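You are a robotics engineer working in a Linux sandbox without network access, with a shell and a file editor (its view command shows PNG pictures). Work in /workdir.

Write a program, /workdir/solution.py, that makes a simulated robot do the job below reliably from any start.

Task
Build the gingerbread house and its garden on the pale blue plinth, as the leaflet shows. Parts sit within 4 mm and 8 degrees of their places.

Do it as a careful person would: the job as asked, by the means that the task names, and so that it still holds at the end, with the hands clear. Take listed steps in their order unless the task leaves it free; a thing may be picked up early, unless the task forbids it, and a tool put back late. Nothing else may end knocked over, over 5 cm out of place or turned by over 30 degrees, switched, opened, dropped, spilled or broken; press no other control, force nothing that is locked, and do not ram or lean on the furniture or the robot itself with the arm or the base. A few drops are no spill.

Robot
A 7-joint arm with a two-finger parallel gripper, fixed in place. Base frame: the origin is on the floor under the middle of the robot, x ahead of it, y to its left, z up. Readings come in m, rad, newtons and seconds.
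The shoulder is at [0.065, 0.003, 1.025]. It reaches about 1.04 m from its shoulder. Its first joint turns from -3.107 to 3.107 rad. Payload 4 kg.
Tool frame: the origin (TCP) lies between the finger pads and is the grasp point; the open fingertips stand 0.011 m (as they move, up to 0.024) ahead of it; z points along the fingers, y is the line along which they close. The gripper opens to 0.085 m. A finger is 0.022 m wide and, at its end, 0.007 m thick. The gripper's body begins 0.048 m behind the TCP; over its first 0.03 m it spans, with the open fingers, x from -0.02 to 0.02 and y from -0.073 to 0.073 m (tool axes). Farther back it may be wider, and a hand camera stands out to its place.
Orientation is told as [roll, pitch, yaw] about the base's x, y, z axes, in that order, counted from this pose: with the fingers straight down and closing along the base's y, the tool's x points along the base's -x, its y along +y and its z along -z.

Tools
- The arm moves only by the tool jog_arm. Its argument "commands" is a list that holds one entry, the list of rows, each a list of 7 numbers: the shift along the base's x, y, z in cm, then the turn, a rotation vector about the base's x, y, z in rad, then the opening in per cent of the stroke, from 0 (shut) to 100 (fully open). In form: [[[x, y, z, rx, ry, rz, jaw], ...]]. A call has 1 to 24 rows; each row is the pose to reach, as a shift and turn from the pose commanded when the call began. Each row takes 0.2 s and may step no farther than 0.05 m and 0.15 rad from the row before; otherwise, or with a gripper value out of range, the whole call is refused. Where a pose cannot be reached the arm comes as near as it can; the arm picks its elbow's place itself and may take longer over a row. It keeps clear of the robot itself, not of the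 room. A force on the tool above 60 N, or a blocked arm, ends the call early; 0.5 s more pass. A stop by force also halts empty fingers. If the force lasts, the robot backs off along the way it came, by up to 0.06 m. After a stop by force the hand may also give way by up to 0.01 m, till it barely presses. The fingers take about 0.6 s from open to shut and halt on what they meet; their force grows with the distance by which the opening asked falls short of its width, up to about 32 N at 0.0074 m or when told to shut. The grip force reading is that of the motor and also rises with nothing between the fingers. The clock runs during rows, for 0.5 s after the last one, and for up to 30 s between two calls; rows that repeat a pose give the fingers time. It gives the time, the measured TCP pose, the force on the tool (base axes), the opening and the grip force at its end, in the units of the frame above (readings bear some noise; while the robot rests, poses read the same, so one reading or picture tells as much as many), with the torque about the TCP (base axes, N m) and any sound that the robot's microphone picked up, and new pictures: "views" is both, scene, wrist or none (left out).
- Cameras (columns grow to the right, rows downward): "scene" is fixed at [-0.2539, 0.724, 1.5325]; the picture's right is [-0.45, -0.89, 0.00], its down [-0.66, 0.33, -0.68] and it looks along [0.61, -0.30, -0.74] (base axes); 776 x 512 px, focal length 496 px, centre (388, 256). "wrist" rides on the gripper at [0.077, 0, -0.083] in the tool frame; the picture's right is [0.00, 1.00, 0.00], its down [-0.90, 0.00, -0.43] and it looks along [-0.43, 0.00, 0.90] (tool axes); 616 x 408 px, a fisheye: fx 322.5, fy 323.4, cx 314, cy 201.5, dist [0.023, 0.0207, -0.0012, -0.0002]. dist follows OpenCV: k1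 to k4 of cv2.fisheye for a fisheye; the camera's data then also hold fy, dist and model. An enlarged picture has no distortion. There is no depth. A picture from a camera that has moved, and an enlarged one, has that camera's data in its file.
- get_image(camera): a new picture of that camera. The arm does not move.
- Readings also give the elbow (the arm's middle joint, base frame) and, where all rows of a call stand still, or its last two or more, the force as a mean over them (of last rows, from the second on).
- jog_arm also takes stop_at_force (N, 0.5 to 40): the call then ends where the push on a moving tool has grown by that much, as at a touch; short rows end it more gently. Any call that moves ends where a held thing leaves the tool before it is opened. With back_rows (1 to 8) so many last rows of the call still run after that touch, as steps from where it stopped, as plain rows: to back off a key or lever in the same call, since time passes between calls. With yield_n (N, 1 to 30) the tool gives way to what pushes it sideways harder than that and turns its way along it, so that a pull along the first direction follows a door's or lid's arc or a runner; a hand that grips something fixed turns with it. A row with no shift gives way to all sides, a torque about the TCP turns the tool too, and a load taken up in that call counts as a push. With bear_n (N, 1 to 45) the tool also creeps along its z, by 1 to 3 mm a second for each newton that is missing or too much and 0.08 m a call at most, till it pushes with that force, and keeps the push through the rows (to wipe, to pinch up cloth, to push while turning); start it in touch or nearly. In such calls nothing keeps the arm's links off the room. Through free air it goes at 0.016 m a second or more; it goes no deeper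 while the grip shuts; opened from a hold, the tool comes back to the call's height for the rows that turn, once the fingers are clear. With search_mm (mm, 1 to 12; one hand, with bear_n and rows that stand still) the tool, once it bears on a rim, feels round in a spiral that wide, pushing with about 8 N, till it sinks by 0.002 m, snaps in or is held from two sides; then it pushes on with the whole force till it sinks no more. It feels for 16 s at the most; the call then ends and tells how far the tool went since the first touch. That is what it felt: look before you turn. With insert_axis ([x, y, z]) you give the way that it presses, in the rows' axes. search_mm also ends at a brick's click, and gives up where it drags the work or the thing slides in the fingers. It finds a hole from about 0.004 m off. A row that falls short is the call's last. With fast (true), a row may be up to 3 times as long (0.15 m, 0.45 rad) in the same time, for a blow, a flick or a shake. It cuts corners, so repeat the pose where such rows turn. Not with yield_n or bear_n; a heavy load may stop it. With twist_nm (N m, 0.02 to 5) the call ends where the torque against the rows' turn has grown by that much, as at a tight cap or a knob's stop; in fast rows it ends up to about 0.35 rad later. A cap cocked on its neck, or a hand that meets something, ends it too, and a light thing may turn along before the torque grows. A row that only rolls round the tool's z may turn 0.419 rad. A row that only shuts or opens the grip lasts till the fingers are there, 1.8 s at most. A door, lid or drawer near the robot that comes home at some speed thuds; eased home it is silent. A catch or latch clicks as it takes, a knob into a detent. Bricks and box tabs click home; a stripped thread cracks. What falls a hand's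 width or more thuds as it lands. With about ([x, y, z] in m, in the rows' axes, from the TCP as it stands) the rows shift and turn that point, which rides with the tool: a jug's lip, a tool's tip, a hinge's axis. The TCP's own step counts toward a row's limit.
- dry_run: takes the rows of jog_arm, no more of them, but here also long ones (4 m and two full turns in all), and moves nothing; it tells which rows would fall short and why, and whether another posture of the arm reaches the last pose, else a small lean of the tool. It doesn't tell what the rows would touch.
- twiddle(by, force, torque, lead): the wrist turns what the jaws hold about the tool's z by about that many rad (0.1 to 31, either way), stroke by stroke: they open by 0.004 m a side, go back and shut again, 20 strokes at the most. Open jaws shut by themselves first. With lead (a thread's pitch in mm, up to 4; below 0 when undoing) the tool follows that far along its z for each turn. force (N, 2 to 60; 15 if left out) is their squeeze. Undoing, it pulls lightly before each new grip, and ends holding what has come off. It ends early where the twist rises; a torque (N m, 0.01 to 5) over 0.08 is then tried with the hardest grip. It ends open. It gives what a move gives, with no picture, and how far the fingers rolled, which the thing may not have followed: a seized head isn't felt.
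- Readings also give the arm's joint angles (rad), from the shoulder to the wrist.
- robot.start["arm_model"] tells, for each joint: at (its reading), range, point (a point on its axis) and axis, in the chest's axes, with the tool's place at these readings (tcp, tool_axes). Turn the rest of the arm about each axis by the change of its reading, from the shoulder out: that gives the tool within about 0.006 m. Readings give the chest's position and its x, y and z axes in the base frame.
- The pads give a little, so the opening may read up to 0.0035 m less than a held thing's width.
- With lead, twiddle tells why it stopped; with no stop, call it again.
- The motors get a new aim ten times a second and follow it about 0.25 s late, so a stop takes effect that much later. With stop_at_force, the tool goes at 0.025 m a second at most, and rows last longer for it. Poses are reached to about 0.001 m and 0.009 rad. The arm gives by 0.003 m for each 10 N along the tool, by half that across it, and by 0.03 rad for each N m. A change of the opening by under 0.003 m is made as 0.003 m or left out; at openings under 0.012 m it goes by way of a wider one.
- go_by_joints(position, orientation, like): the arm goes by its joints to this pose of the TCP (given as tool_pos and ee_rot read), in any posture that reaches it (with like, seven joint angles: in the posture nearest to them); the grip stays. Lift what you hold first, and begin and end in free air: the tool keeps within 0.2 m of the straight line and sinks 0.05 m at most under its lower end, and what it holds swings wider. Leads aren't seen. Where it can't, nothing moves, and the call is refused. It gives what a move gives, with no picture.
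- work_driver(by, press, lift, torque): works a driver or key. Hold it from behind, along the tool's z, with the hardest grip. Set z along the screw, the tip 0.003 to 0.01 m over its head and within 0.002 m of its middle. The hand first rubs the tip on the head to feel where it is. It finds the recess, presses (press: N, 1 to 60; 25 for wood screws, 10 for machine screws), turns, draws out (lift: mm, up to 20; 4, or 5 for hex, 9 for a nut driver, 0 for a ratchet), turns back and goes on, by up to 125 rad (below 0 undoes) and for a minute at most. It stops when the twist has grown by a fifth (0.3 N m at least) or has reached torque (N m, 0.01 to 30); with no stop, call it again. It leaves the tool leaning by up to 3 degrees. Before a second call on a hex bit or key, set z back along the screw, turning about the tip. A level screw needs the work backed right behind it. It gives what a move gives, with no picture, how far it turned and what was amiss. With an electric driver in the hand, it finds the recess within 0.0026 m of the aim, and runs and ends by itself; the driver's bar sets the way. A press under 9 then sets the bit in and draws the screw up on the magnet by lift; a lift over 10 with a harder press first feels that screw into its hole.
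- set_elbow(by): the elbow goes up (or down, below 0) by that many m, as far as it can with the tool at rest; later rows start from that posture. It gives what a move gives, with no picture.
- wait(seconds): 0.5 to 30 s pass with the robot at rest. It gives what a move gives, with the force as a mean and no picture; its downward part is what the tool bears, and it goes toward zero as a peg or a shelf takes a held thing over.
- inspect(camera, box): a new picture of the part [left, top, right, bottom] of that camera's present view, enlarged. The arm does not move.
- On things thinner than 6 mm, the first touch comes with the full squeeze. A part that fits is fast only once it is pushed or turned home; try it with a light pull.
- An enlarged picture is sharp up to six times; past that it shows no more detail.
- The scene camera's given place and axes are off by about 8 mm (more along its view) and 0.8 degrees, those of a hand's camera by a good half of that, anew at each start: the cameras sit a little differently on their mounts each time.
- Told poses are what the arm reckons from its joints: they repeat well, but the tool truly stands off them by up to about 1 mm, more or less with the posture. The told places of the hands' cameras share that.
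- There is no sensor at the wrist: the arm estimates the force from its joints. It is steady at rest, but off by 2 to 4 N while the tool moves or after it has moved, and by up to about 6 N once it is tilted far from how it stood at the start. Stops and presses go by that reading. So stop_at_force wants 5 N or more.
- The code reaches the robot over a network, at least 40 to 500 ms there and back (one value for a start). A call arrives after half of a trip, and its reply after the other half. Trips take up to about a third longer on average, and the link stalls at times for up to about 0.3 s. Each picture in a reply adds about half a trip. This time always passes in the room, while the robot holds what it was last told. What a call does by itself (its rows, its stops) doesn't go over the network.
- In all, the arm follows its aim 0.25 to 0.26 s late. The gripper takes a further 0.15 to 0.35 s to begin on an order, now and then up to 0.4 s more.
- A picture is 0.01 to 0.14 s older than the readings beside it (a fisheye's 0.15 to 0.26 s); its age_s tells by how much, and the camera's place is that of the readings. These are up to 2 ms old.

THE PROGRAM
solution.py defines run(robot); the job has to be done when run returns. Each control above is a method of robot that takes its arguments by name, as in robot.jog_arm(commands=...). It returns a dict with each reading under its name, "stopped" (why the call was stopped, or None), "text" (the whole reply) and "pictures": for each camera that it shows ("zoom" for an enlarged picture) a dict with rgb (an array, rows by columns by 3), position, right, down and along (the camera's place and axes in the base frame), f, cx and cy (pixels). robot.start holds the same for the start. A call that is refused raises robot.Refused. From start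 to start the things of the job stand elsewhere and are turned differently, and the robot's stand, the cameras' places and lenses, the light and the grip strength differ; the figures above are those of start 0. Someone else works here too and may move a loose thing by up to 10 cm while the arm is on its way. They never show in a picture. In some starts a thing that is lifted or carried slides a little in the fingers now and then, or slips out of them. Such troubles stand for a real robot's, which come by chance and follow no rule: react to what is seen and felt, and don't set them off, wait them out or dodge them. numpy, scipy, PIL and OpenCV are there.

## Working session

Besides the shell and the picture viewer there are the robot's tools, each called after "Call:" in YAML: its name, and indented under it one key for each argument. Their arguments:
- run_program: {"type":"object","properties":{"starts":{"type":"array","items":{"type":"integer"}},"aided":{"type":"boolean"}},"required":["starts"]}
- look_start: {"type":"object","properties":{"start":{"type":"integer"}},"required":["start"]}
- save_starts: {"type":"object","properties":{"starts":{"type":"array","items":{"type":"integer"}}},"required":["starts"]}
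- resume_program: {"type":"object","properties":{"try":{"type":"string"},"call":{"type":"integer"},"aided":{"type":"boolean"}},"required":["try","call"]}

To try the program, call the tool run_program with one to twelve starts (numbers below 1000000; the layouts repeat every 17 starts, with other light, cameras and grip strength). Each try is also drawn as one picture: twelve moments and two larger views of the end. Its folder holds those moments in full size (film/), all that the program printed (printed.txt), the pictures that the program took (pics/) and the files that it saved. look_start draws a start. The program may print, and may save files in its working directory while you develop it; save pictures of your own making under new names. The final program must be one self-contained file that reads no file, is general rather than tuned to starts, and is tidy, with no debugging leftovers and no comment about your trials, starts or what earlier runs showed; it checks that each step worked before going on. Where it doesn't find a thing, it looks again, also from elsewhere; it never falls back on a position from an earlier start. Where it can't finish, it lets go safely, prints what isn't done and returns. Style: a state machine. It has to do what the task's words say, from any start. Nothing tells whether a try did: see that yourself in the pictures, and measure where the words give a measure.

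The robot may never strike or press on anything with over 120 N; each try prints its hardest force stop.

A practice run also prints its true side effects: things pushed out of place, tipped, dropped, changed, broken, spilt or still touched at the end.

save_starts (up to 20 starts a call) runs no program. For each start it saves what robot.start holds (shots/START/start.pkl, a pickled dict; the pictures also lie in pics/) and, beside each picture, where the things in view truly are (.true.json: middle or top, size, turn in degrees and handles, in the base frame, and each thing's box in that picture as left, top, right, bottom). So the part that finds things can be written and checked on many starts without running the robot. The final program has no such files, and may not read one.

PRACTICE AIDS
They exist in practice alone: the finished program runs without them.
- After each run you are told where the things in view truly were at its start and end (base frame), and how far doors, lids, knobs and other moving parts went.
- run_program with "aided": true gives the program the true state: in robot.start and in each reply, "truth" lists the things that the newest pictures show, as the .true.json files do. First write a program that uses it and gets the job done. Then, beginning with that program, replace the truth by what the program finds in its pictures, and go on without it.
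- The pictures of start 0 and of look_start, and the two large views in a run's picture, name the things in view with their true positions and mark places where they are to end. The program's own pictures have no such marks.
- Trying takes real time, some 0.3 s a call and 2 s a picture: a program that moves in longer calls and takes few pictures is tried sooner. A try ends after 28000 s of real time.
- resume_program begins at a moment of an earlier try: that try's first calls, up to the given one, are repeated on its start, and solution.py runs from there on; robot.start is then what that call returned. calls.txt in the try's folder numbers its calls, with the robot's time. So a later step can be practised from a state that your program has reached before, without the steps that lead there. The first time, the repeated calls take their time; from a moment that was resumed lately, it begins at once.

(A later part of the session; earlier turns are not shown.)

```bash
cd /workdir && cat src/i_builder.py; cat dev/z_dev.py dev/mk.py dev/ed.py dev/lo.sh
```

```text
# ---------------------------------------------------------------------------------------------------- the job

PLINTH_TOP = np.array(list(itertools.product(range(-95, 96, 10), range(-130, 131, 10), [0]))) * MM
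GENTLY = {"speed": 0.025, "stop_at_force": 12}
MOST_ATTEMPTS = 5


class Builder:
    """The state machine.  Each state is a method that does one step, checks it, and returns the next state."""

    def __init__(self, robot):
        self.robot = robot
        self.arm = Arm(robot)
        self.cameras = Cameras(robot, self.arm)
        self.kit = self.bench = self.planner = None
        self.part = self.plan = None
        self.holding, self.drift = False, np.eye(4)
        self.attempts, self.tries = collections.Counter(), collections.Counter()

    def run(self):
        state = self.find_kit
        while state is not None:
            try:
                state = state()
            except (Stopped, self.robot.Refused) as trouble:
                state = functools.partial(self.recover, trouble)

    def again(self, what, most):
        """Counts one more try at something, and tells whether that is still allowed."""
        self.tries[what] += 1
        return self.tries[what] <= most

    # ------------------------------------------------------------------------------------------------ helpers

    def heading_of(self, point):
        x, y, _ = point - self.arm.shoulder
        return math.atan2(y, x)

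    def stand_by(self, heading):
        """Brings the tool high over the table, toward a heading, with the elbow up."""
        side = -math.copysign(1, self.arm.joints[6])
        for reach, twist in itertools.product((0.44, 0.5), (1.2, 0.6, 2.0, -1.2)):
            goal = frame(self.arm.shoulder + [reach * math.cos(heading), reach * math.sin(heading), 0.03],
                         turn(UP * (heading + side * twist)) @ DOWN)
            with contextlib.suppress(self.robot.Refused):
                return self.arm.swing(goal)
        return self.arm.travel(goal)

    def go(self, goal):
        """Takes the hand up, across and down to a pose, clear of everything."""
        level = self.planner.level_for(goal, self.part if self.holding else None)
        if level > self.arm.aim[2, 3] + 2 * MM:
            self.arm.move(shifted(self.arm.aim, (level - self.arm.aim[2, 3]) * UP))
        self.arm.travel(shifted(goal, (level - goal[2, 3]) * UP))
        if level > goal[2, 3] + 0.1 * MM:
            self.arm.move(goal)

    def balance(self, camera, views):
        """Takes the plinth's blue as the reference for a camera's colours."""
        points, bodies = placed(self.kit, PLINTH_TOP), self.bench.part_bodies() if self.bench else ()
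        pixels = [view.project(points[view.sees(points, bodies)]) for view in views]
        logs = [view.sample(view.logs, seen[None])[0] for view, seen in zip(views, pixels) if len(seen)]
        self.cameras.whites[camera] = np.median(np.vstack(logs), 0)
        for view in views:
            view.white = self.cameras.whites[camera]

    def look_around(self, target, distance, count, part=None):
        """Wrist pictures of a point from several sides; enlarged ones if they are of a part."""
        views = []
        for tool in self.planner.viewpoints(target, distance, count, part):
            self.go(tool)
            self.arm.rest()
            views.append(self.cameras.whole("wrist") if part is None else self.close_up("wrist", part.body, 0.02))
        return views

    def close_up(self, camera, body, margin=0.008):
        corners = box(*zip(body.shape.low - margin, body.shape.high + margin))
        return self.cameras.close_up(camera, placed(body.pose, corners))

    def merit(self, result, views):
        """How well a fit of the present part is borne out by both edges and colours."""
        return result.quality * agreement(Body(self.part.shape, result.pose), views, self.bench.bodies(self.part))[0]

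    # ------------------------------------------------------------------------------------------------ getting ready

    def find_kit(self):
        """Finds the plinth roughly, in the scene camera's picture or else in the wrist camera's."""
        heading = self.heading_of(self.arm.pose[:3, 3])
        for camera, change in (("scene", None), ("scene", 0.8), ("wrist", None), ("scene", -0.8), ("wrist", None)):
            if change is not None:
                self.stand_by(heading + change)
            result = find_plinth(self.cameras.whole(camera), self.arm.shoulder, range(0, 360, 5))
            if result.quality > 0.68:
                self.kit = result.pose
                return self.calibrate
        return self.finish

    def calibrate(self):
        """Looks at the plinth from five sides, to learn just where it is and how the wrist camera sits."""
        self.stand_by(self.heading_of(self.arm.pose[:3, 3]))
        side, tools, views, plinths = -math.copysign(1, self.arm.joints[6]), [], [], []
        for heading, tilt in ((90, 0.15), (70, 0.7), (180, 0.3), (-90, 0.15), (-70, 0.7)):
            middle = self.kit[:3, 3]
            self.arm.travel(self.cameras.tool_for(middle, 0.29, self.heading_of(middle) + side * heading * DEG, tilt))
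            self.arm.rest()
            view = self.cameras.whole("wrist")
            result = fit(Body(PLINTH, self.kit), [view], spread(6, 6, 6, 1, 1, 1))
            if result.quality < 0.68:
                yaw = round(math.atan2(self.kit[1, 0], self.kit[0, 0]) / DEG)
                result = find_plinth(view, self.arm.shoulder, (yaw - 3, yaw, yaw + 3))
            result = fit(Body(PLINTH, result.pose), [view], spread(2, 2, 2, 0.7, 0.7, 0.7))
            if result.quality > 0.68:
                self.kit = result.pose
                tools.append(view.pose @ inverse(self.cameras.mount))
                views.append(view)
                plinths.append(result.pose)
        error, self.kit, residual = calibrate(tools, views, plinths, self.cameras.mount) if len(views) > 3 else (None, None, 1)
        if residual > 1 * MM:
            return self.find_kit if self.again("calibration", 2) else self.finish
        self.cameras.errors["wrist"] = error
        for view in views:
            view.pose = view.pose @ error
        self.balance("wrist", views)
        self.bench = Bench(self.kit)
        self.planner = Planner(self.arm, self.cameras, self.bench)
        return functools.partial(self.survey, views)

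    def register_scene(self):
        """Learns from the plinth how the scene camera sits, if it now has a good view of it."""
        view = self.close_up("scene", self.bench.plinth, 0.025)
        bodies, top = self.bench.part_bodies(), placed(self.kit, PLINTH_TOP)
        yaw = round(math.atan2(self.kit[1, 0], self.kit[0, 0]) / DEG)
        result = find_plinth(view, self.arm.shoulder, (yaw - 3, yaw, yaw + 3))
        result = fit(Body(PLINTH, result.pose), [view], spread(2, 2, 4, 0.7, 0.7, 0.7))
        correction = self.kit @ inverse(result.pose)
        view.pose, told = correction @ view.pose, view.pose
        if result.quality > 0.65 and view.sees(top, bodies).mean() > 0.75:
            self.cameras.errors["scene"] = self.cameras.errors["scene"] @ inverse(told) @ view.pose
            self.balance("scene", [view])

    def survey(self, views=()):
        """Looks over the whole table for the parts that lie loose."""
        views = list(views)
        for side in (1, -1):
            views += self.look_around(self.bench.point(0, side * 330, MAT_Z), 0.38, 2)
            if self.cameras.whites["scene"] is None:
                self.register_scene()
            if self.cameras.whites["scene"] is not None:
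                views.append(self.cameras.close_up("scene", placed(self.kit, box(210, 230, 20) * MM - [0, side * 0.3, 0])))
        for part in self.bench.parts:
            if part.pose is None:
                self.bench.locate(part, views)
        return self.choose

    # ------------------------------------------------------------------------------------------------ one part

    def choose(self):
        """Takes up the first part that is not in its place yet."""
        self.part = next((part for part in self.bench.parts if not part.done), None)
        if self.part is None:
            return self.review
        self.attempts[self.part.name] += 1
        if self.attempts[self.part.name] > MOST_ATTEMPTS:
            return self.finish
        self.tries = collections.Counter(review=self.tries["review"])
        if self.part.pose is None:
            return self.search
        return self.reach if self.part.home is not None and self.attempts[self.part.name] == 1 else self.examine

    def search(self, around=None):
        """Looks for the part near a point, and then all over the table."""
        self.part.pose = None
        if around is not None:
            around = self.bench.ground(around)
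            if self.bench.locate(self.part, self.look_around(around, 0.3, 3), around):
                return self.examine
        views = [view for x, y in ((0, -380), (0, -130), (0, 130), (0, 380))
                 for view in self.look_around(self.bench.point(x, y, MAT_Z), 0.34, 2)]
        return self.examine if self.bench.locate(self.part, views) else self.choose

    def examine(self):
        """Measures the part from close by, from two sides."""
        part, place = self.part, self.part.body.middle
        views = self.look_around(place, 0.2, 2, part)
        result = self.bench.refit(part.body, views, self.bench.bodies(part), 2.5)
        merit, pose = self.merit(result, views), result.pose
        if merit < 0.4:
            merit, pose = max((merit, pose), self.bench.resting_fit(part, views, self.bench.ground(place)),
                              key=lambda pair: pair[0])
        if merit < 0.3:
            return functools.partial(self.search, place) if self.again("search", 3) else self.choose
        part.pose = pose
        return self.reach

    def sight_part(self):
        """Measures the part under the hand again; tells whether it is still there."""
        part = self.part
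        self.arm.rest()
        view = self.close_up("wrist", part.body)
        result = fit(part.body, [view], spread(1.2, 1.2, 0.4, 1, 1, 2), self.bench.bodies(part), frame(part.body.middle))
        if self.merit(result, [view]) < 0.2:
            return False
        part.pose = result.pose
        return True

    def reach(self):
        """Plans the part's move, and brings the open fingers down on both sides of it."""
        part = self.part
        self.plan = self.planner.plan(part)
        if self.plan is None:
            return self.choose
        pick = self.plan.pick
        hold = inverse(part.pose) @ pick.tool
        self.arm.opening = pick.opening
        self.go(shifted(pick.tool, 45 * MM * UP))
        if not self.sight_part():
            return self.examine if self.again("reach", 3) else self.choose
        self.arm.move(shifted(part.pose @ hold, 32 * MM * UP), part.pose @ hold, **GENTLY)
        if not self.sight_part():
            self.arm.move(shifted(self.arm.aim, 50 * MM * UP))
            return self.examine if self.again("reach", 3) else self.choose
        return self.grip

    def grip(self):
        """Closes the fingers on the part and lifts it."""
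        part, grasp = self.part, self.plan.grasp
        for enough in (2.4, 2.2, 2.0, 1.7, 1.2):
            self.arm.grip(grasp.squeeze)
            if self.arm.squeeze > enough:
                break
            self.arm.grip(grasp.width + 6)
        else:
            return self.let_go
        held = inverse(self.arm.pose) @ part.pose
        twins = [inverse(grasp.pose) @ inverse(twin) for twin in part.kind.twins]
        nearest = min(range(len(twins)), key=lambda k: np.linalg.norm(turn_of((inverse(twins[k]) @ held)[:3, :3])))
        part.held = held @ part.kind.twins[nearest]
        self.holding = True
        self.arm.move(shifted(self.arm.aim, 32 * MM * UP), **GENTLY)
        return self.carry

    def carry(self):
        """Carries the part to where its way into its place begins."""
        self.go(self.plan.place.route[0] @ inverse(self.part.held))
        return self.approach

    def sight_held(self):
        """Measures the part in the hand, and the hand over the plinth; tells whether the part is still held."""
        part, arm = self.part, self.arm
        arm.rest()
        if arm.squeeze < 0.5:
            return False
        others, whole = self.bench.bodies(part), self.cameras.whole("wrist")
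        part.pose = self.drift @ arm.pose @ part.held
        result = fit(self.bench.plinth, [whole], spread(0.7, 0.7, 0.7, 0.1, 0.1, 0.2), self.bench.part_bodies())
        self.drift = self.kit @ inverse(result.pose) if result.quality > 0.4 else np.eye(4)
        tool = self.drift @ arm.pose
        body = Body(part.shape, tool @ part.held)
        views = [self.close_up("wrist", body)]
        views[0].pose = self.drift @ views[0].pose
        if self.cameras.whites["scene"] is not None:
            views.append(self.close_up("scene", body))
        for view in views:
            view.blockers[0].pose = tool
        pads = tool @ at(z=fingertip(self.plan.grasp.width) - 8)
        for scale in (1, 3):
            result = fit(body, views, spread(1.5 * scale, 0.4, 1.5 * scale, 0.7, 2.5 * scale, 1.2), others, pads)
            if self.merit(result, views) > 0.25:
                part.pose, part.held = result.pose, inverse(tool) @ result.pose
                return True
        return arm.squeeze > 0.8

    def tool_at(self, pose):
        """The pose to tell the arm for the held part to be at a pose."""
        return inverse(self.drift) @ pose @ inverse(self.part.held)

    def approach(self):
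        """Brings the part right over its place."""
        if not self.sight_held():
            return self.lost
        for pose in self.plan.place.route:
            self.arm.move(self.tool_at(pose), speed=0.06, stop_at_force=12)
        return self.align

    def align(self):
        """Measures the part over its place until it stands true."""
        if not self.sight_held():
            return self.lost
        entry = self.plan.place.route[-1]
        miss = motion_of(inverse(entry) @ self.part.pose)
        if (np.linalg.norm(miss[:2]) > 1.2 * MM or np.linalg.norm(miss[3:]) > 2 * DEG) and self.again("align", 6):
            self.arm.move(self.tool_at(entry), **GENTLY)
            return self.align
        return self.insert

    def insert(self):
        """Lets the part down by stages, checking at each that it has gone in and not stayed on a rim."""
        goal, stages = self.plan.place.goal, self.plan.stages
        self.arm.move(self.tool_at(goal @ at(z=stages[0] - 1.5)), **GENTLY)
        for height in stages[1:]:
            self.arm.move(self.tool_at(goal @ at(z=height)), speed=0.012, stop_at_force=12)
            if not self.sight_held():
                return self.lost
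            if (inverse(goal) @ self.part.pose)[2, 3] > (height + 3) * MM:
                return self.withdraw
        return self.release

    def withdraw(self):
        """Lifts a part that did not go in, for another try."""
        goal = self.plan.place.goal
        rise = self.plan.stages[0] * MM - (inverse(goal) @ self.drift @ self.arm.pose @ self.part.held)[2, 3]
        self.arm.move(shifted(self.arm.aim, goal[:3, 2] * (rise + 1 * MM)), speed=0.03)
        return self.align if self.again("insert", 5) else self.release

    def release(self):
        """Opens the fingers and draws them off the part."""
        place = self.plan.place
        self.part.pose = self.drift @ self.arm.pose @ self.part.held
        self.holding = False
        self.arm.grip(place.opening)
        self.arm.move(shifted(self.arm.aim, place.retreat), speed=0.05, stop_at_force=12)
        return self.check if self.plan.final else self.examine

    def sits_right(self, part):
        """Whether a part is well within what the task allows of its place."""
        goal = self.kit @ part.goal
        miss = np.linalg.norm(part.body.middle - placed(goal, part.shape.middle))
        axes = [0] if part.shape is ROLL else [2] if len(part.kind.twins) > 2 else [0, 2]
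        return miss < 3 * MM and all(abs(goal[:3, axis] @ part.pose[:3, axis]) > math.cos(6 * DEG) for axis in axes)

    def check(self):
        """Looks whether the part has stayed in its place."""
        part = self.part
        self.arm.rest()
        views = [self.close_up("wrist", part.body)]
        if self.cameras.whites["scene"] is not None:
            views.append(self.close_up("scene", part.body))
        for _ in range(2):
            result = fit(part.body, views, spread(1.2, 1.2, 1.5, 2, 2, 2), self.bench.bodies(part))
            part.pose = result.pose
            part.done = self.merit(result, views) > 0.25 and self.sits_right(part)
            if part.done:
                break
            views = self.look_around(part.body.middle, 0.2, 2, part)
        return self.choose

    # ------------------------------------------------------------------------------------------------ trouble

    def let_go(self):
        """Opens the fingers where they are and lifts them clear."""
        self.holding = False
        self.arm.grip(self.plan.pick.opening)
        self.arm.move(shifted(self.arm.aim, 50 * MM * UP))
        return self.choose

    def lost(self):
        """The part has left the fingers."""
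        print(f"the {self.part.name} has left the fingers")
        self.holding, place = False, self.arm.pose[:3, 3]
        self.arm.grip(self.plan.pick.opening)
        self.arm.move(shifted(self.arm.aim, 50 * MM * UP))
        return functools.partial(self.search, place)

    def recover(self, trouble):
        """After a move that ended early: backs off, and goes on from what the hand then holds."""
        print(f"stopped: {trouble}")
        if not self.again("recovery", 6) or self.bench is None:
            return self.finish
        self.arm.move(shifted(self.arm.aim, 15 * MM * UP), speed=0.04)
        if not self.holding:
            self.arm.move(shifted(self.arm.aim, 40 * MM * UP))
            return self.choose
        return self.carry if self.arm.squeeze > 0.8 else self.lost

    # ------------------------------------------------------------------------------------------------ the end

    def review(self):
        return self.finish

    def finish(self):
        """Leaves the hand empty and clear of the house, and tells what is not done."""
        with contextlib.suppress(Stopped, self.robot.Refused):
            if self.bench is not None:
                self.go(self.planner.viewpoints(self.bench.point(-60, -250, 0), 0.36, 1)[0])
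        missing = [part.name for part in (self.bench.parts if self.bench else parts_in_order()) if not part.done]
        print(f"not done: {', '.join(missing)}" if missing else "the house and its garden are built")


def run(robot):
    Builder(robot).run()


# ==== DEV
import pickle, time, sys, traceback
LOG = {'fits': [], 'views': [], 'snaps': [], 'truth': []}
_txt = open('log.txt', 'w')
np.set_printoptions(suppress=True, linewidth=200)
NAMES = {id(v): k for k, v in list(globals().items()) if isinstance(v, Shape)}
NAMES.update({id(v): f'FIXTURES[{k}]' for k, v in enumerate(FIXTURES)})
CUR = {'state': '', 'calls': 0, 'time': 0, 'pics': 0, 'b': None}
def say(*a): print(*a, file=_txt, flush=True)
class Spy:
    def __init__(self, robot): self._r = robot; self.start = robot.start; self.Refused = robot.Refused
    def __getattr__(self, name):
        def call(**k):
            CUR['calls'] += 1
            try: r = getattr(self._r, name)(**k)
            except self._r.Refused as e:
                say('   REFUSED', name, str(e)[:200]); raise
            CUR['time'] = r.get('time_s', CUR['time']); CUR['pics'] += len(r.get('pictures') or {})
            if r.get('stopped'): say('   STOPPED', name, r['stopped'], r['text'][:300].replace('\n', ' '))
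            if r.get('sound') or 'sound' in r.get('text', '').lower(): say('   SOUND', r.get('sound'), r['text'][-200:].replace('\n', ' '))
            if r.get('truth'): LOG['truth'].append((CUR['calls'], r['truth']))
            return r
        return call
_view0 = Cameras._view
def _view1(self, camera, picture):
    v = _view0(self, camera, picture); v.index = len(LOG['views'])
    LOG['views'].append(dict(n=CUR['pics'], call=CUR['calls'], camera=camera, pose=v.pose, focal=v.focal, centre=v.centre, fisheye=v.fisheye, white=v.white,
        tool=self.arm.pose, width=self.arm.width, elbow=self.arm.elbow, shoulder=self.arm.shoulder, state=CUR['state'], sum=int(v.rgb.sum())))
    return v
Cameras._view = _view1
_fit0 = fit
def fit(body, views, prior, others=(), pivot=None):
    r = _fit0(body, views, prior, others, pivot)
    who = sys._getframe(1).f_code.co_name
    if who == 'refit': who = sys._getframe(2).f_code.co_name
    if who not in ('find_plinth', '<listcomp>', 'resting_fit'):
        b = CUR['b']; d = motion_of(inverse(body.pose) @ r.pose)
        LOG['fits'].append(dict(who=who, state=CUR['state'], part=b.part and b.part.name, shape=NAMES[id(body.shape)], pose=body.pose, prior=prior, pivot=pivot, result=tuple(r),
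            views=[(v.index, v.pose, v.white, v.blockers[0].pose) for v in views], others=[(NAMES[id(o.shape)], o.pose) for o in others]))
        say(f"   fit{len(LOG['fits'])-1} {who} {NAMES[id(body.shape)]} q{r.quality:.2f} L{r.seen/MM:.0f} d{(d[:3]/MM).round(1)}{(d[3:]/DEG).round(1)} sd{(r.doubt[:3]/MM).round(1)}{(r.doubt[3:]/DEG).round(1)}")
    return r
_merit0 = Builder.merit
def _merit1(self, *a, **k):
    m = _merit0(self, *a, **k); say(f'   merit {m:.2f}'); return m
Builder.merit = _merit1
_follow0 = Arm.follow
def _follow1(self, poses, *a, **k):
    ok = _follow0(self, poses, *a, **k)
    if not ok: say('   SHORT', (motion_of(inverse(poses[-1]) @ self.pose)).round(3), self.joints.round(2), self.joints_for(self.pose).round(2))
    return ok
Arm.follow = _follow1
def _snap(b):
    return dict(calls=CUR['calls'], kit=b.kit, errors=dict(b.cameras.errors), whites=dict(b.cameras.whites), parts=[(p.pose, p.done) for p in b.bench.parts],
                opening=b.arm.opening, aim=b.arm.aim, arrivals=b.arm.arrivals)
def _wrap(name):
    f = getattr(Builder, name)
    @functools.wraps(f)
    def g(self, *a, **k):
        CUR['state'] = name; p = self.part
        if name == 'choose':
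            LOG['snaps'].append(_snap(self)); pickle.dump(LOG, open('log.pkl', 'wb'))
            q = next((q for q in self.bench.parts if not q.done), None)
            if SKIP and q and self.attempts[q.name] >= 2: q.done = True; print('SKIPPED', q.name); say('SKIPPED', q.name)
            if sum(q.done for q in self.bench.parts) >= STOP_AFTER: return self.finish
        s = ''
        if p is not None and p.pose is not None and self.plan is not None and name in ('align', 'insert', 'withdraw', 'release', 'check', 'choose'):
            d = motion_of(inverse(self.plan.place.goal) @ p.pose); s = f'off{(d[:3]/MM).round(1)}{(d[3:]/DEG).round(1)} done={p.done}'
        if name == 'grip' and self.plan:
            P = self.plan; K = inverse(self.kit) @ P.pick.tool; T = inverse(self.kit) @ P.place.goal @ P.grasp.pose
            s = f'plan {P.cost:.1f} g{P.grasp.cost:.1f} pk{P.pick.cost:.1f} z{K[:3,2].round(1)} x{K[:3,0].round(1)} -> z{T[:3,2].round(1)} x{T[:3,0].round(1)} r{len(P.place.route)} {P.final}'
        say(f"[{CUR['calls']} t{CUR['time']:.0f} c{time.process_time():.0f}] {name} {p.name if p and name in ('reach','examine','search','choose') else ''} w{self.arm.width:.1f} g{self.arm.squeeze:.1f} F{self.arm.force.round(0)} {s}")
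        return f(self, *a, **k)
    setattr(Builder, name, g)
STOP_AFTER = 99
SKIP = False
RESUME = None
def run(robot):
    for n in STATES:
        if hasattr(Builder, n): _wrap(n)
    if RESUME:
        S = pickle.loads(bytes.fromhex(RESUME)); now = robot.start; spy = Spy(robot); spy.start = S['start']; CUR['calls'] = S['calls']
        b = CUR['b'] = Builder(spy); b.arm._read({**now, 'stopped': None})
        b.kit = S['kit']; b.cameras.errors, b.cameras.whites = S['errors'], S['whites']; b.arm.opening, b.arm.aim, b.arm.arrivals = S['opening'], S['aim'], S['arrivals']
        b.bench = Bench(b.kit); b.planner = Planner(b.arm, b.cameras, b.bench)
        for p, (pose, done) in zip(b.bench.parts, S['parts']): p.pose, p.done = pose, done
        b.find_kit = b.choose
    else:
        b = CUR['b'] = Builder(Spy(robot))
    LOG['start'] = {k: v for k, v in b.robot.start.items() if k not in ('pictures', 'truth', 'text')}
    LOG['start']['pictures'] = {k: {**v, 'rgb': np.zeros(np.shape(v['rgb']), np.uint8)[:, :, :0]} for k, v in b.robot.start['pictures'].items()}
    try: b.run()
    except Exception: traceback.print_exc(); say(traceback.format_exc())
    finally:
        if b.bench: LOG['snaps'].append(_snap(b))
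        pickle.dump(LOG, open('log.pkl', 'wb'))
STATES = 'find_kit calibrate survey choose search examine reach grip carry approach align insert withdraw release check let_go lost recover review finish set_down seat nudge stand_up'.split()
"""mk.py [stop=N] [resume=RUNDIR:K] [final]"""
import sys,glob,pickle
o=dict(a.split('=') if '=' in a else (a,1) for a in sys.argv[1:])
s=''.join(open(f).read() for f in sorted(glob.glob('/workdir/src/[a-y]_*.py')))
if 'final' not in o:
    s+=open('/workdir/dev/z_dev.py').read()
    if 'stop' in o: s+=f"STOP_AFTER={o['stop']}\n"
    if 'skip' in o: s+='SKIP=True\n'
    if 'resume' in o:
        d,k=o['resume'].split(':');d=glob.glob(f'/workdir/runs/{d}*')[0];L=pickle.load(open(d+'/log.pkl','rb'))
        S=[x for x in L['snaps'] if sum(q[1] for q in x['parts'])==int(k)][0] if not k.startswith('c') else [x for x in L['snaps'] if x['calls']==int(k[1:])][0]
        S['start']=L['start'];s+=f"RESUME={pickle.dumps(S).hex()!r}\n";print(d,'call',S['calls'])
    if 'extra' in o: s+=open('/workdir/dev/'+o['extra']).read()
open('/workdir/solution.py','w').write(s);compile(s,'s','exec')
def sub(f,a,b,n=1):
    f=f if '/' in f else '/workdir/src/'+[x for x in __import__('os').listdir('/workdir/src') if x.startswith(f+'_')][0]
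    s=open(f).read(); assert a in s,(f,a); open(f,'w').write(s.replace(a,b) if n==0 else s.replace(a,b,n))
#!/bin/bash
# lo.sh RUN FROM_CALL TO_CALL : compact log
awk -v a=${2:-0} -v b=${3:-99999} '/^\[/{c=substr($1,2)+0} c>=a&&c<=b' /workdir/runs/$1*/log.txt | grep -v "sight_held PLINTH" | sed -e 's/ sd\[.*//' -e 's/  */ /g' -e 's/\[ /[/g' -e 's/ c[0-9]*\]/]/' | awk '/^ merit/{printf " m%s",$2;next}{printf "\n%s",$0}END{print ""}' | cut -c1-${4:-170}
```

```bash
cd /workdir && ls runs | tail -40; cat dev/rl.py dev/t16.py dev/t17.py dev/t19.py dev/t20.py; ls; ls runs/017*/ | head -30
```

```text
002_start12
003_start12
004_start12
005_start12
006_start12
007_start12
008_start12
009_start12
010_start12
011_start12
012_start0
012_start1
013_start19
013_start20
013_start21
013_start22
013_start23
013_start24
013_start25
013_start27
014_start12
015_start0
015_start12
015_start19
016_start0
016_start19
016_start21
017_start12
017_start19
017_start20
017_start21
017_start23
017_start25
from ld import *
import _all
class Run:
    def __init__(s,name):
        s.dir=glob.glob(f'/workdir/runs/{name}*')[0];s.L=pickle.load(open(s.dir+'/log.pkl','rb'))
        s.files=[f for f in sorted(glob.glob(s.dir+'/pics/*.png'),key=lambda f:int(os.path.basename(f).split('_')[0])) if not os.path.basename(f).startswith('000_')]
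        s.kit=s.L['snaps'][-1]['kit'] if s.L['snaps'] else None;s.fits=s.L['fits']
    def rgb(s,i):
        d=s.L['views'][i]
        for k in sorted(range(len(s.files)),key=lambda k:abs(k-(d['n']-1)))[:6]:
            im=cv2.imread(s.files[k])[:,:,::-1].copy()
            if int(im.sum())==d['sum']: return im
        raise KeyError(i)
    def view(s,i,pose=None,white=None,tool=None):
        d=s.L['views'][i];v=View.__new__(View);v.rgb=s.rgb(i);v.pose=d['pose'] if pose is None else pose
        v.focal,v.centre,v.fisheye=d['focal'],d['centre'],d['fisheye'];v.size=np.array(v.rgb.shape[1::-1]);v.white=d['white'] if white is None else white
        v.camera=d['camera'];v.blockers=[Body(hand(round(d['width']),v.camera=='scene'),d['tool'] if tool is None else tool)]
        if v.camera=='scene':
            a=Arm.__new__(Arm);a.shoulder=d['shoulder'];a.elbow=d['elbow'];a.pose=d['tool'];v.blockers+=a.links()
        return v
    def fit(s,k):
        f=s.fits[k];sh=lambda n:eval(n,vars(_all))
        return Body(sh(f['shape']),f['pose']),[s.view(*v) for v in f['views']],f['prior'],[Body(sh(n),p) for n,p in f['others']],f['pivot'],Fit(*f['result'])
def show(d): return f"{(d[:3]/MM).round(1)}{(d[3:]/DEG).round(1)}"
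def label(im,t): cv2.putText(im,t,(4,16),0,.5,(0,0,0),3);cv2.putText(im,t,(4,16),0,.5,(255,255,255),1);return im
def rect(v,plane,x0,x1,y0,y1,s=6,grid=10,outl=()):
    xs=np.arange(x0*s,x1*s)/s*MM;ys=np.arange(y1*s,y0*s,-1)/s*MM
    im=v.flattened(v.rgb,plane,xs,ys)[0].copy()
    for x in range(-200,200,grid):
        for y in range(-200,200,grid): cv2.drawMarker(im,(int((x-x0)*s),int((y1-y)*s)),(255,255,255) if x and y else (0,255,255),cv2.MARKER_CROSS,5)
    for o in outl: cv2.polylines(im,[((np.array(o)-[x0,y1])*[s,-s]*16).astype(np.int32)],True,(0,255,255),1,cv2.LINE_AA,4)
    return im
if __name__=='__main__':
    R=Run(sys.argv[1]);ims=[];o=dict(a.split('=') for a in sys.argv[2:] if '=' in a)
    for k in [int(a) for a in sys.argv[2:] if '=' not in a]:
        b,V,prior,O,pv,r=R.fit(k)
        for v in V:
            im=v.rgb.copy()
            if o.get('p'): im=draw(v,[b],im,(255,0,255),O)
            if not o.get('raw'): im=draw(v,[Body(b.shape,r.pose)],im,(0,255,255),O)
            if o.get('h'): im=draw(v,v.blockers[:1],im,(255,255,0)) 
            sc=int(o.get('s',440))/max(im.shape[:2]);ims.append(label(cv2.resize(im,None,fx=sc,fy=sc,interpolation=cv2.INTER_AREA),f'{k} {R.fits[k]["who"]} q{r.quality:.2f}'))
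    save('m.png',ims,int(o.get('c',4 if len(ims)>6 else 3 if len(ims)!=4 else 2)))
from lg import *
import time
SS=[int(a) for a in sys.argv[1:]]
for s in SS:
    cache=f'/workdir/dev/loose{s}.pkl'
    if not os.path.exists(cache):
        kit,V,B=balanced(surveys()[s]);b=Bench(kit)
        for p in b.parts:
            if p.home is None: b.locate(p,V)
        pickle.dump((kit,[p.pose for p in b.parts]),open(cache,'wb'))
    kit,poses=pickle.load(open(cache,'rb'));b=Bench(kit)
    for p,q in zip(b.parts,poses): p.pose=q
    class R: start=pickle.load(open(f'/workdir/shots/{s%17}/start.pkl','rb'))
    a=Arm(R);c=Cameras(R,a);pl=Planner(a,c,b);print('start',s)
    for p in b.parts:
      for k in range(3):
        t=time.time();P=pl.plan(p)
        if P is None: print(p.name,'NONE');break
        T=inverse(kit)@P.place.goal@P.grasp.pose;K=inverse(kit)@P.pick.tool
        if len(SS)==1 or P.cost>6 or not P.final: print(f"{p.name[:16]:16} {P.cost:.1f} g{P.grasp.cost:.1f} pk{P.pick.cost:.1f} pl{P.place.cost:.1f} open{P.pick.opening} z{K[:3,2].round(1)} x{K[:3,0].round(1)} -> z{T[:3,2].round(1)} x{T[:3,0].round(1)} route{len(P.place.route)} ret{(kit[:3,:3].T@P.place.retreat/.045).round(1)} {P.final} {time.time()-t:.1f}s")
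        p.pose=P.place.goal
        if P.final: break
from lg import *
import _all
s=int(sys.argv[1]); name=sys.argv[2]
kit,poses=pickle.load(open(f'/workdir/dev/loose{s}.pkl','rb'));b=Bench(kit)
for p,q in zip(b.parts,poses): p.pose=q
class R: start=pickle.load(open(f'/workdir/shots/{s%17}/start.pkl','rb'))
a=Arm(R);c=Cameras(R,a);pl=Planner(a,c,b)
for p in b.parts:
    if p.name==name: break
    p.pose=kit@p.goal
print('at',(inverse(kit)@p.pose)[:3,3]/MM,(inverse(kit)@p.pose)[:3,2].round(2), 'shoulder',placed(inverse(kit),a.shoulder).round(3))
names=['plinth','table','mat','rack','cstand','tstand','cradle']+[q.name for q in b.parts if q is not p]+['leaflet']
log=[]
def cr(m,bs):
    d=gaps(m,bs,ROOMY)
    if d.min()<4*MM: log.append(f"{'part' if m[0].shape is p.shape else 'hand%d'%len(m)}:{names[d.argmin()]} {d.min()/MM:.1f}")
    return crowding(m,bs)
_all.crowding=cr
for g in sorted(p.kind.grasps,key=lambda g:g.cost)[:int(sys.argv[3])]:
    log.clear();pk=pl.pick(p,g,100)
    if pk is None: continue
    l1=list(log);log.clear()
    pc=pl.place(p,g,kit@p.goal,p.kind.stages,100)
    print(f'{g.cost:.1f}',g.pose[:3,2].round(1),g.pose[:3,0].round(1),(g.pose[:3,3]/MM).round(),round(pk.cost,1),l1[:2],'|',pc and round(pc.cost,1),[round(a.slack(kit@p.goal@t@g.pose),2) for t in p.kind.twins[:2]],log[:6])
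from rl import *
D=collections.defaultdict(list)
for name in sys.argv[1:]:
    R=Run(name)
    for k,f in enumerate(R.fits):
        if f['result'][1]<(0.5 if f['shape']!='DOOR' else .25) or (f['shape']=='PLINTH' and k%5): continue
        b,V,prior,O,pv,r=R.fit(k);b=Body(b.shape,r.pose)
        P,N,C=(c[::len(c)//300+1] for c in b.shape.skin);P=placed(b.pose,P);N=N@b.pose[:3,:3].T
        for v in V:
            if v.white is None: continue
            s=(unit(v.eye-P)*N).sum(1)>.4;s[s]=v.sees(P[s],[b,*O])
            if s.sum()<3: continue
            F=(v.sample(v.logs,v.project(P[s])[None])[0]-v.white)@TO_FEATURES
            for c in set(C[s]):
                if (C[s]==c).sum()>4: D[f['shape'],c,v.camera].append(F[C[s]==c])
for k in sorted(D):
    if k[1] not in PALETTE: continue
    F=np.vstack(D[k]);q=np.percentile(F,[10,50,90],axis=0)
    l=likeness(F@np.linalg.inv(TO_FEATURES),k[1])
    print(f'{k[0][:10]:10} {k[1]:9} {k[2]} n{len(D[k]):3} like{l.mean():.2f}',*[q[:,i].round(2) for i in range(3)])
import re,glob,sys,collections
D=collections.defaultdict(list)
for pat in sys.argv[1:]:
  for f in sorted(glob.glob(f'/workdir/runs/{pat}*/log.txt')):
    L=open(f).read().split('\n');g=None
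    for i,l in enumerate(L):
        if '] carry' in l: g=re.search(r' g([\d.]+)',l).group(1)
        m=re.search(r'sight_held (\w+) q([\d.]+) L\d+ d\[(.*?)\]\[(.*?)\]',l)
        if m and m.group(1)!='PLINTH' and g:
            d=[float(x) for x in (m.group(3)+' '+m.group(4)).split()]
            D[m.group(1)].append(f"{f.split('start')[1].split('/')[0]}:g{g} z{d[2]:+.1f} x{d[0]:+.0f}y{d[1]:+.0f} r{max(abs(x) for x in d[3:5]):.0f}");g=None
for k,v in D.items(): print(k,' | '.join(v))
dev
pics
runs
shots
solution.py
src
start0
runs/017_start12/:
calls.txt
film
film.png
log.pkl
log.txt
pics
printed.txt
solution.py

runs/017_start19/:
calls.txt
film
film.png
log.pkl
log.txt
pics
printed.txt
solution.py

runs/017_start20/:
calls.txt
film
film.png
log.pkl
log.txt
pics
printed.txt
solution.py
```

View /workdir/start0/pics/000_scene.png

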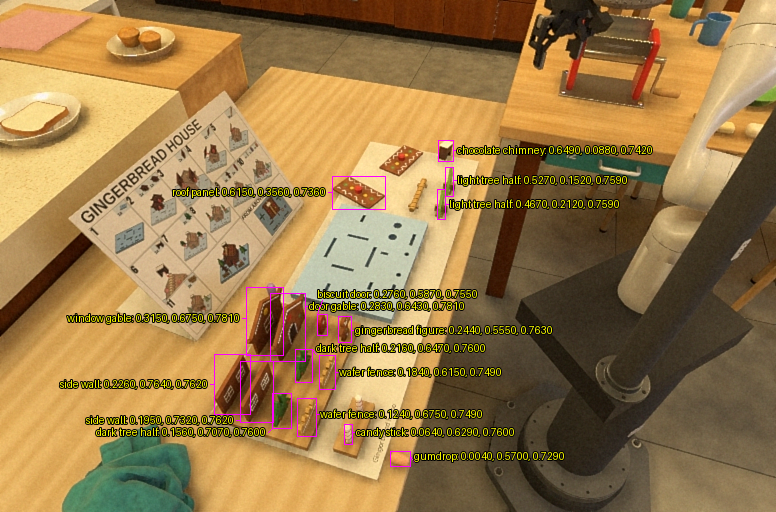

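View /workdir/runs/017_start20/film.png

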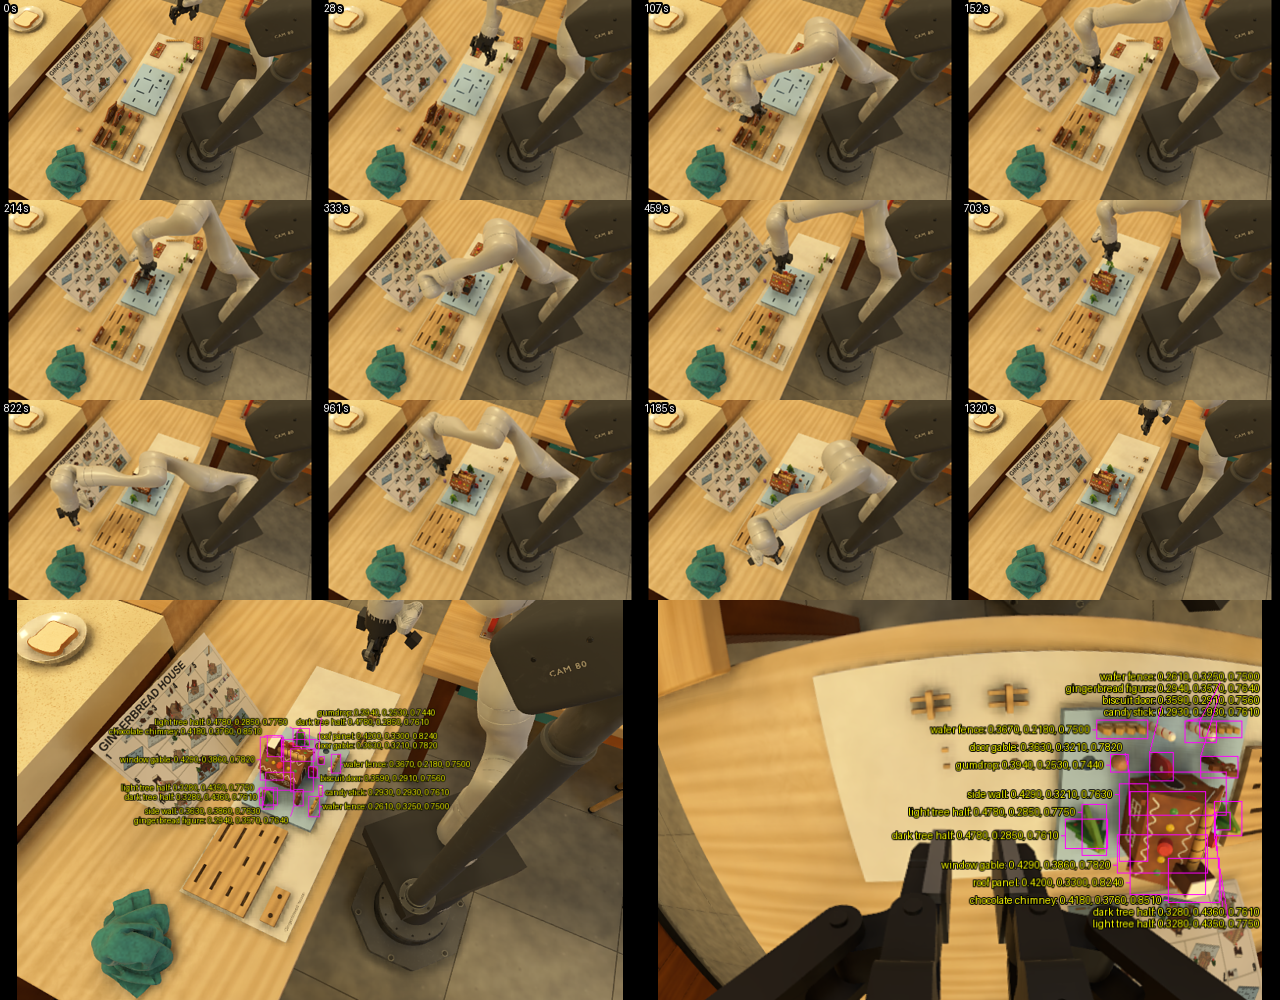

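```bash
cd /workdir/dev && cat ld.py lg.py; ls /workdir/pics /workdir/shots; python t19.py 017_start20 017_start12 017_start25 017_start21 017_start23 015_start0
```

```text
import glob,json,sys,os,pickle
_src=''.join(open(f).read() for f in sorted(glob.glob('/workdir/src/[a-y]_*.py')))
open('/workdir/dev/_all.py','w').write(_src)
from _all import *
def pic(f):
    c=json.load(open(f.replace('.png','.json')));c['rgb']=cv2.imread(f)[:,:,::-1].copy();return c
def save(f,ims,cols=3,scale=1):
    if scale!=1: ims=[cv2.resize(i,None,fx=scale,fy=scale,interpolation=cv2.INTER_AREA if scale<1 else cv2.INTER_CUBIC) for i in ims]
    W=max(i.shape[1] for i in ims);H=max(i.shape[0] for i in ims);M=np.zeros((H*((len(ims)+cols-1)//cols),W*min(cols,len(ims)),3),np.uint8)
    for k,i in enumerate(ims): M[(k//cols)*H:(k//cols)*H+i.shape[0],(k%cols)*W:(k%cols)*W+i.shape[1]]=i
    cv2.imwrite('/workdir/pics/'+f,M[:,:,::-1])
def draw(view,bodies,im=None,col=(0,255,255),others=(),s=1):
    if im is None: im=view.rgb.copy() if s==1 else cv2.resize(view.rgb,None,fx=s,fy=s,interpolation=cv2.INTER_CUBIC)
    for b in bodies:
        P,T,n1,n2,out,L,c=b.shape.edges;R=b.pose[:3,:3];P=placed(b.pose,P);e=view.eye-P
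        f1=((n1@R.T)*e).sum(1)>0;f2=((n2@R.T)*e).sum(1)>0;d=(n1*n2).sum(1)
        k=(f1!=f2)|(f1&f2&((d<.85)|(d>.9999)));k&=view.sees(P,[*bodies,*others])
        for p,t,l in zip(P[k],T[k]@R.T,L[k]):
            u=((view.project([p-t*l*.3,p+t*l*.3])+.5)*s-.5)*16
            cv2.line(im,tuple(u[0].astype(int)),tuple(u[1].astype(int)),col,1,cv2.LINE_AA,4)
    return im
np.set_printoptions(suppress=True,linewidth=200)
from ld import *
def mkview(d):
    v=View.__new__(View); v.rgb=cv2.imdecode(d['png'],1); v.pose=d['pose'];v.focal=d['focal'];v.centre=d['centre'];v.fisheye=d['fisheye']
    v.size=np.array(v.rgb.shape[1::-1]);v.white=d.get('white');v.matches={};v.tag=d['tag'];v.tool=d['tool'];v.width=d['width']
    v.scene=np.linalg.norm(v.pose[:3,3]-d['tool'][:3,3])>.13
    v.blockers=[Body(hand(round(d['width']),bool(v.scene)),d['tool'])]
    if v.scene:
        a=Arm.__new__(Arm);a.shoulder=np.array([.06,0,1.025]);a.elbow=d['elbow'];a.pose=d['tool'];v.blockers+=a.links()
    return v
def survey(folder):
    L=pickle.load(open(folder+'/log.pkl','rb'));V=[mkview(d) for d in L['views']]
    for v in V:
        if v.tag=='cal': v.pose=v.pose@L['err']
    return L['kit'],V
def surveys():
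    return {int(f.split('start')[1]):f for f in sorted(glob.glob('/workdir/runs/01[2-4]_start*'))}
RACKED=[(DOOR_GABLE,55,235,-1),(WINDOW_GABLE,100,235,-1),(WALL,55,360,-1),(WALL,100,360,-1),(DARK_TREE,10,285,-1),(DARK_TREE,10,370,-1),(DOOR,10,200,-1),(FIGURE,-35,200,-1),(FENCE,-35,285,-1),(FENCE,-35,370,-1),(CANDY,-110,380,-1),(CANDY,-110,330,-1),(LIGHT_TREE,-120,-200,-17),(LIGHT_TREE,-120,-285,-17)]
def racked(kit): return [Body(s,kit@at(x,y,z,-90)) for s,x,y,z in RACKED]
KIT12=frame([.5,.12,.743]); ERR12=motion(np.array([-.7,-3.6,5,-2,-5,-3])*MM)
def old(run,n):
    f=glob.glob(f'/workdir/runs/{run:03d}_start12/pics/{n:03d}_*.png')[0]; v=View(pic(f))
    v.scene=v.rgb.shape[1]==776
    if not v.scene: v.pose=v.pose@ERR12
    return v
def balanced(f):
    kit,V=survey(f);B=racked(kit);PL=Body(PLINTH,kit)
    sc=[v for v in V if v.scene]
    g=placed(kit,np.array(list(itertools.product(range(-100,101,10),range(-130,131,10),[0])))*MM)
    def white(vs): return np.median(np.vstack([v.sample(v.logs,v.project(g[v.sees(g,B)])[None])[0] for v in vs]),0)
    w=white([v for v in V if v.tag=='cal'])
    for v in V: v.white=w
    w=white(sc[-1:])
    for v in sc: v.white=w
    r=fit(PL,sc[-1:],spread(20,20,20,1,1,1),B);r=fit(Body(PLINTH,r.pose),sc[-1:],spread(3,3,3,1,1,1),B)
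    for v in sc: v.pose=kit@inverse(r.pose)@v.pose
    w=white(sc[-1:])
    for v in sc: v.white=w
    return kit,V,B
/workdir/pics:
a.png
m.png
m2.png
mont0.png
mont12.png
mont6.png

/workdir/shots:
0
1
10
11
12
13
14
15
16
2
3
4
5
6
7
8
9
CANDY      icing     scene n 25 like0.74 [0.1  0.13 0.49] [-0.18 -0.08 -0.02] [-0.96 -0.15 -0.03]
CANDY      icing     wrist n 40 like0.60 [0.06 0.11 0.77] [-0.27 -0.15 -0.01] [-1.51 -0.56 -0.18]
CHIMNEY    chocolate scene n 16 like0.88 [0.3  0.35 0.39] [-0.39 -0.24 -0.11] [-1.75 -1.49 -1.37]
CHIMNEY    chocolate wrist n 45 like0.94 [0.23 0.3  0.35] [-0.3  -0.21 -0.14] [-1.71 -1.48 -1.08]
CHIMNEY    icing     scene n 16 like0.94 [0.1  0.12 0.15] [-0.25 -0.22 -0.08] [-0.49 -0.12  0.16]
CHIMNEY    icing     wrist n 39 like0.94 [0.09 0.11 0.13] [-0.24 -0.2  -0.14] [-0.59 -0.15  0.01]
DARK_TREE  fir       scene n 50 like0.81 [-0.77 -0.71 -0.33] [-0.77 -0.5  -0.31] [-1.11 -0.83 -0.55]
DARK_TREE  fir       wrist n 70 like0.74 [-0.79 -0.73 -0.31] [-0.91 -0.79 -0.25] [-1.86 -0.87 -0.66]
DOOR       crimson   scene n 10 like0.82 [0.39 0.86 1.  ] [0.07 0.2  0.28] [-2.07 -1.78 -1.18]
DOOR       crimson   wrist n 23 like0.41 [0.66 0.96 1.08] [-0.46 -0.15  0.17] [-1.97 -1.64 -1.23]
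DOOR_GABLE ginger    scene n 30 like0.85 [0.24 0.35 0.38] [-0.48 -0.38 -0.18] [-1.26 -1.09 -0.76]
DOOR_GABLE ginger    wrist n 46 like0.81 [0.24 0.34 0.38] [-0.66 -0.53 -0.17] [-1.43 -1.02 -0.76]
DOOR_GABLE icing     scene n  3 like0.86 [0.15 0.19 0.24] [-0.21 -0.14 -0.02] [-0.72 -0.46 -0.24]
FENCE      icing     scene n  5 like0.86 [0.14 0.15 0.17] [-0.34 -0.2  -0.1 ] [-0.59 -0.41 -0.1 ]
FENCE      wafer     scene n 33 like0.32 [0.12 0.16 0.18] [-0.63 -0.46 -0.17] [-0.89 -0.58 -0.34]
FENCE      wafer     wrist n 55 like0.63 [0.1  0.15 0.17] [-0.73 -0.62 -0.32] [-1.64 -0.84 -0.49]
FIGURE     ginger    scene n 20 like0.79 [0.21 0.34 0.37] [-0.5  -0.31 -0.07] [-1.3  -1.16 -0.93]
FIGURE     ginger    wrist n 35 like0.78 [0.25 0.33 0.37] [-0.67 -0.42 -0.15] [-1.87 -1.23 -0.97]
LIGHT_TREE lime      scene n 60 like0.84 [-0.51 -0.45 -0.26] [-1.07 -0.9  -0.61] [-0.82 -0.43 -0.26]
LIGHT_TREE lime      wrist n 80 like0.86 [-0.52 -0.48 -0.34] [-1.17 -1.05 -0.68] [-1.13 -0.41 -0.28]
ORANGE_GUM orange    scene n  4 like0.52 [0.27 0.32 0.35] [-0.37 -0.19 -0.08] [-1.21 -0.78 -0.49]
ORANGE_GUM orange    wrist n 46 like0.89 [0.29 0.33 0.37] [-0.49 -0.38 -0.21] [-0.95 -0.58 -0.31]
PANEL      ginger    scene n 48 like0.93 [0.31 0.36 0.39] [-0.59 -0.46 -0.35] [-1.24 -0.98 -0.76]
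PANEL      ginger    wrist n105 like0.92 [0.3  0.37 0.39] [-0.57 -0.47 -0.34] [-1.31 -0.98 -0.78]
PANEL      red       scene n  4 like0.87 [0.86 1.02 1.08] [-0.31 -0.01  0.04] [-1.59 -1.35 -1.  ]
PANEL      red       wrist n 67 like0.86 [0.82 0.97 1.04] [-0.28 -0.15  0.04] [-2.38 -1.66 -1.06]
PLINTH     blue      wrist n 61 like0.96 [-0.03 -0.01  0.01] [-0.02  0.01  0.05] [-0.47 -0.11  0.01]
PURPLE_GUM purple    scene n  6 like0.77 [0.22 0.32 0.37] [0.22 0.4  0.5 ] [-1.3  -0.87 -0.48]
PURPLE_GUM purple    wrist n 59 like0.90 [0.3  0.36 0.39] [0.21 0.27 0.38] [-1.2  -0.8  -0.55]
ROLL       wafer     scene n 13 like0.78 [0.15 0.17 0.23] [-0.7  -0.64 -0.47] [-1.18 -0.44 -0.19]
ROLL       wafer     wrist n 37 like0.77 [0.14 0.15 0.19] [-0.72 -0.63 -0.46] [-1.16 -0.5  -0.28]
WALL       ginger    scene n 55 like0.79 [0.22 0.34 0.38] [-0.57 -0.42 -0.16] [-1.83 -1.23 -0.87]
WALL       ginger    wrist n 79 like0.81 [0.26 0.36 0.38] [-0.52 -0.44 -0.12] [-1.72 -1.13 -0.92]
WINDOW_GAB ginger    scene n 33 like0.90 [0.29 0.36 0.38] [-0.5  -0.4  -0.27] [-1.45 -1.24 -0.78]
WINDOW_GAB ginger    wrist n 45 like0.81 [0.27 0.34 0.38] [-0.65 -0.52 -0.09] [-1.85 -1.17 -0.86]
WINDOW_GAB icing     scene n  4 like0.83 [0.16 0.2  0.24] [-0.23 -0.16 -0.06] [-0.76 -0.54 -0.34]
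```

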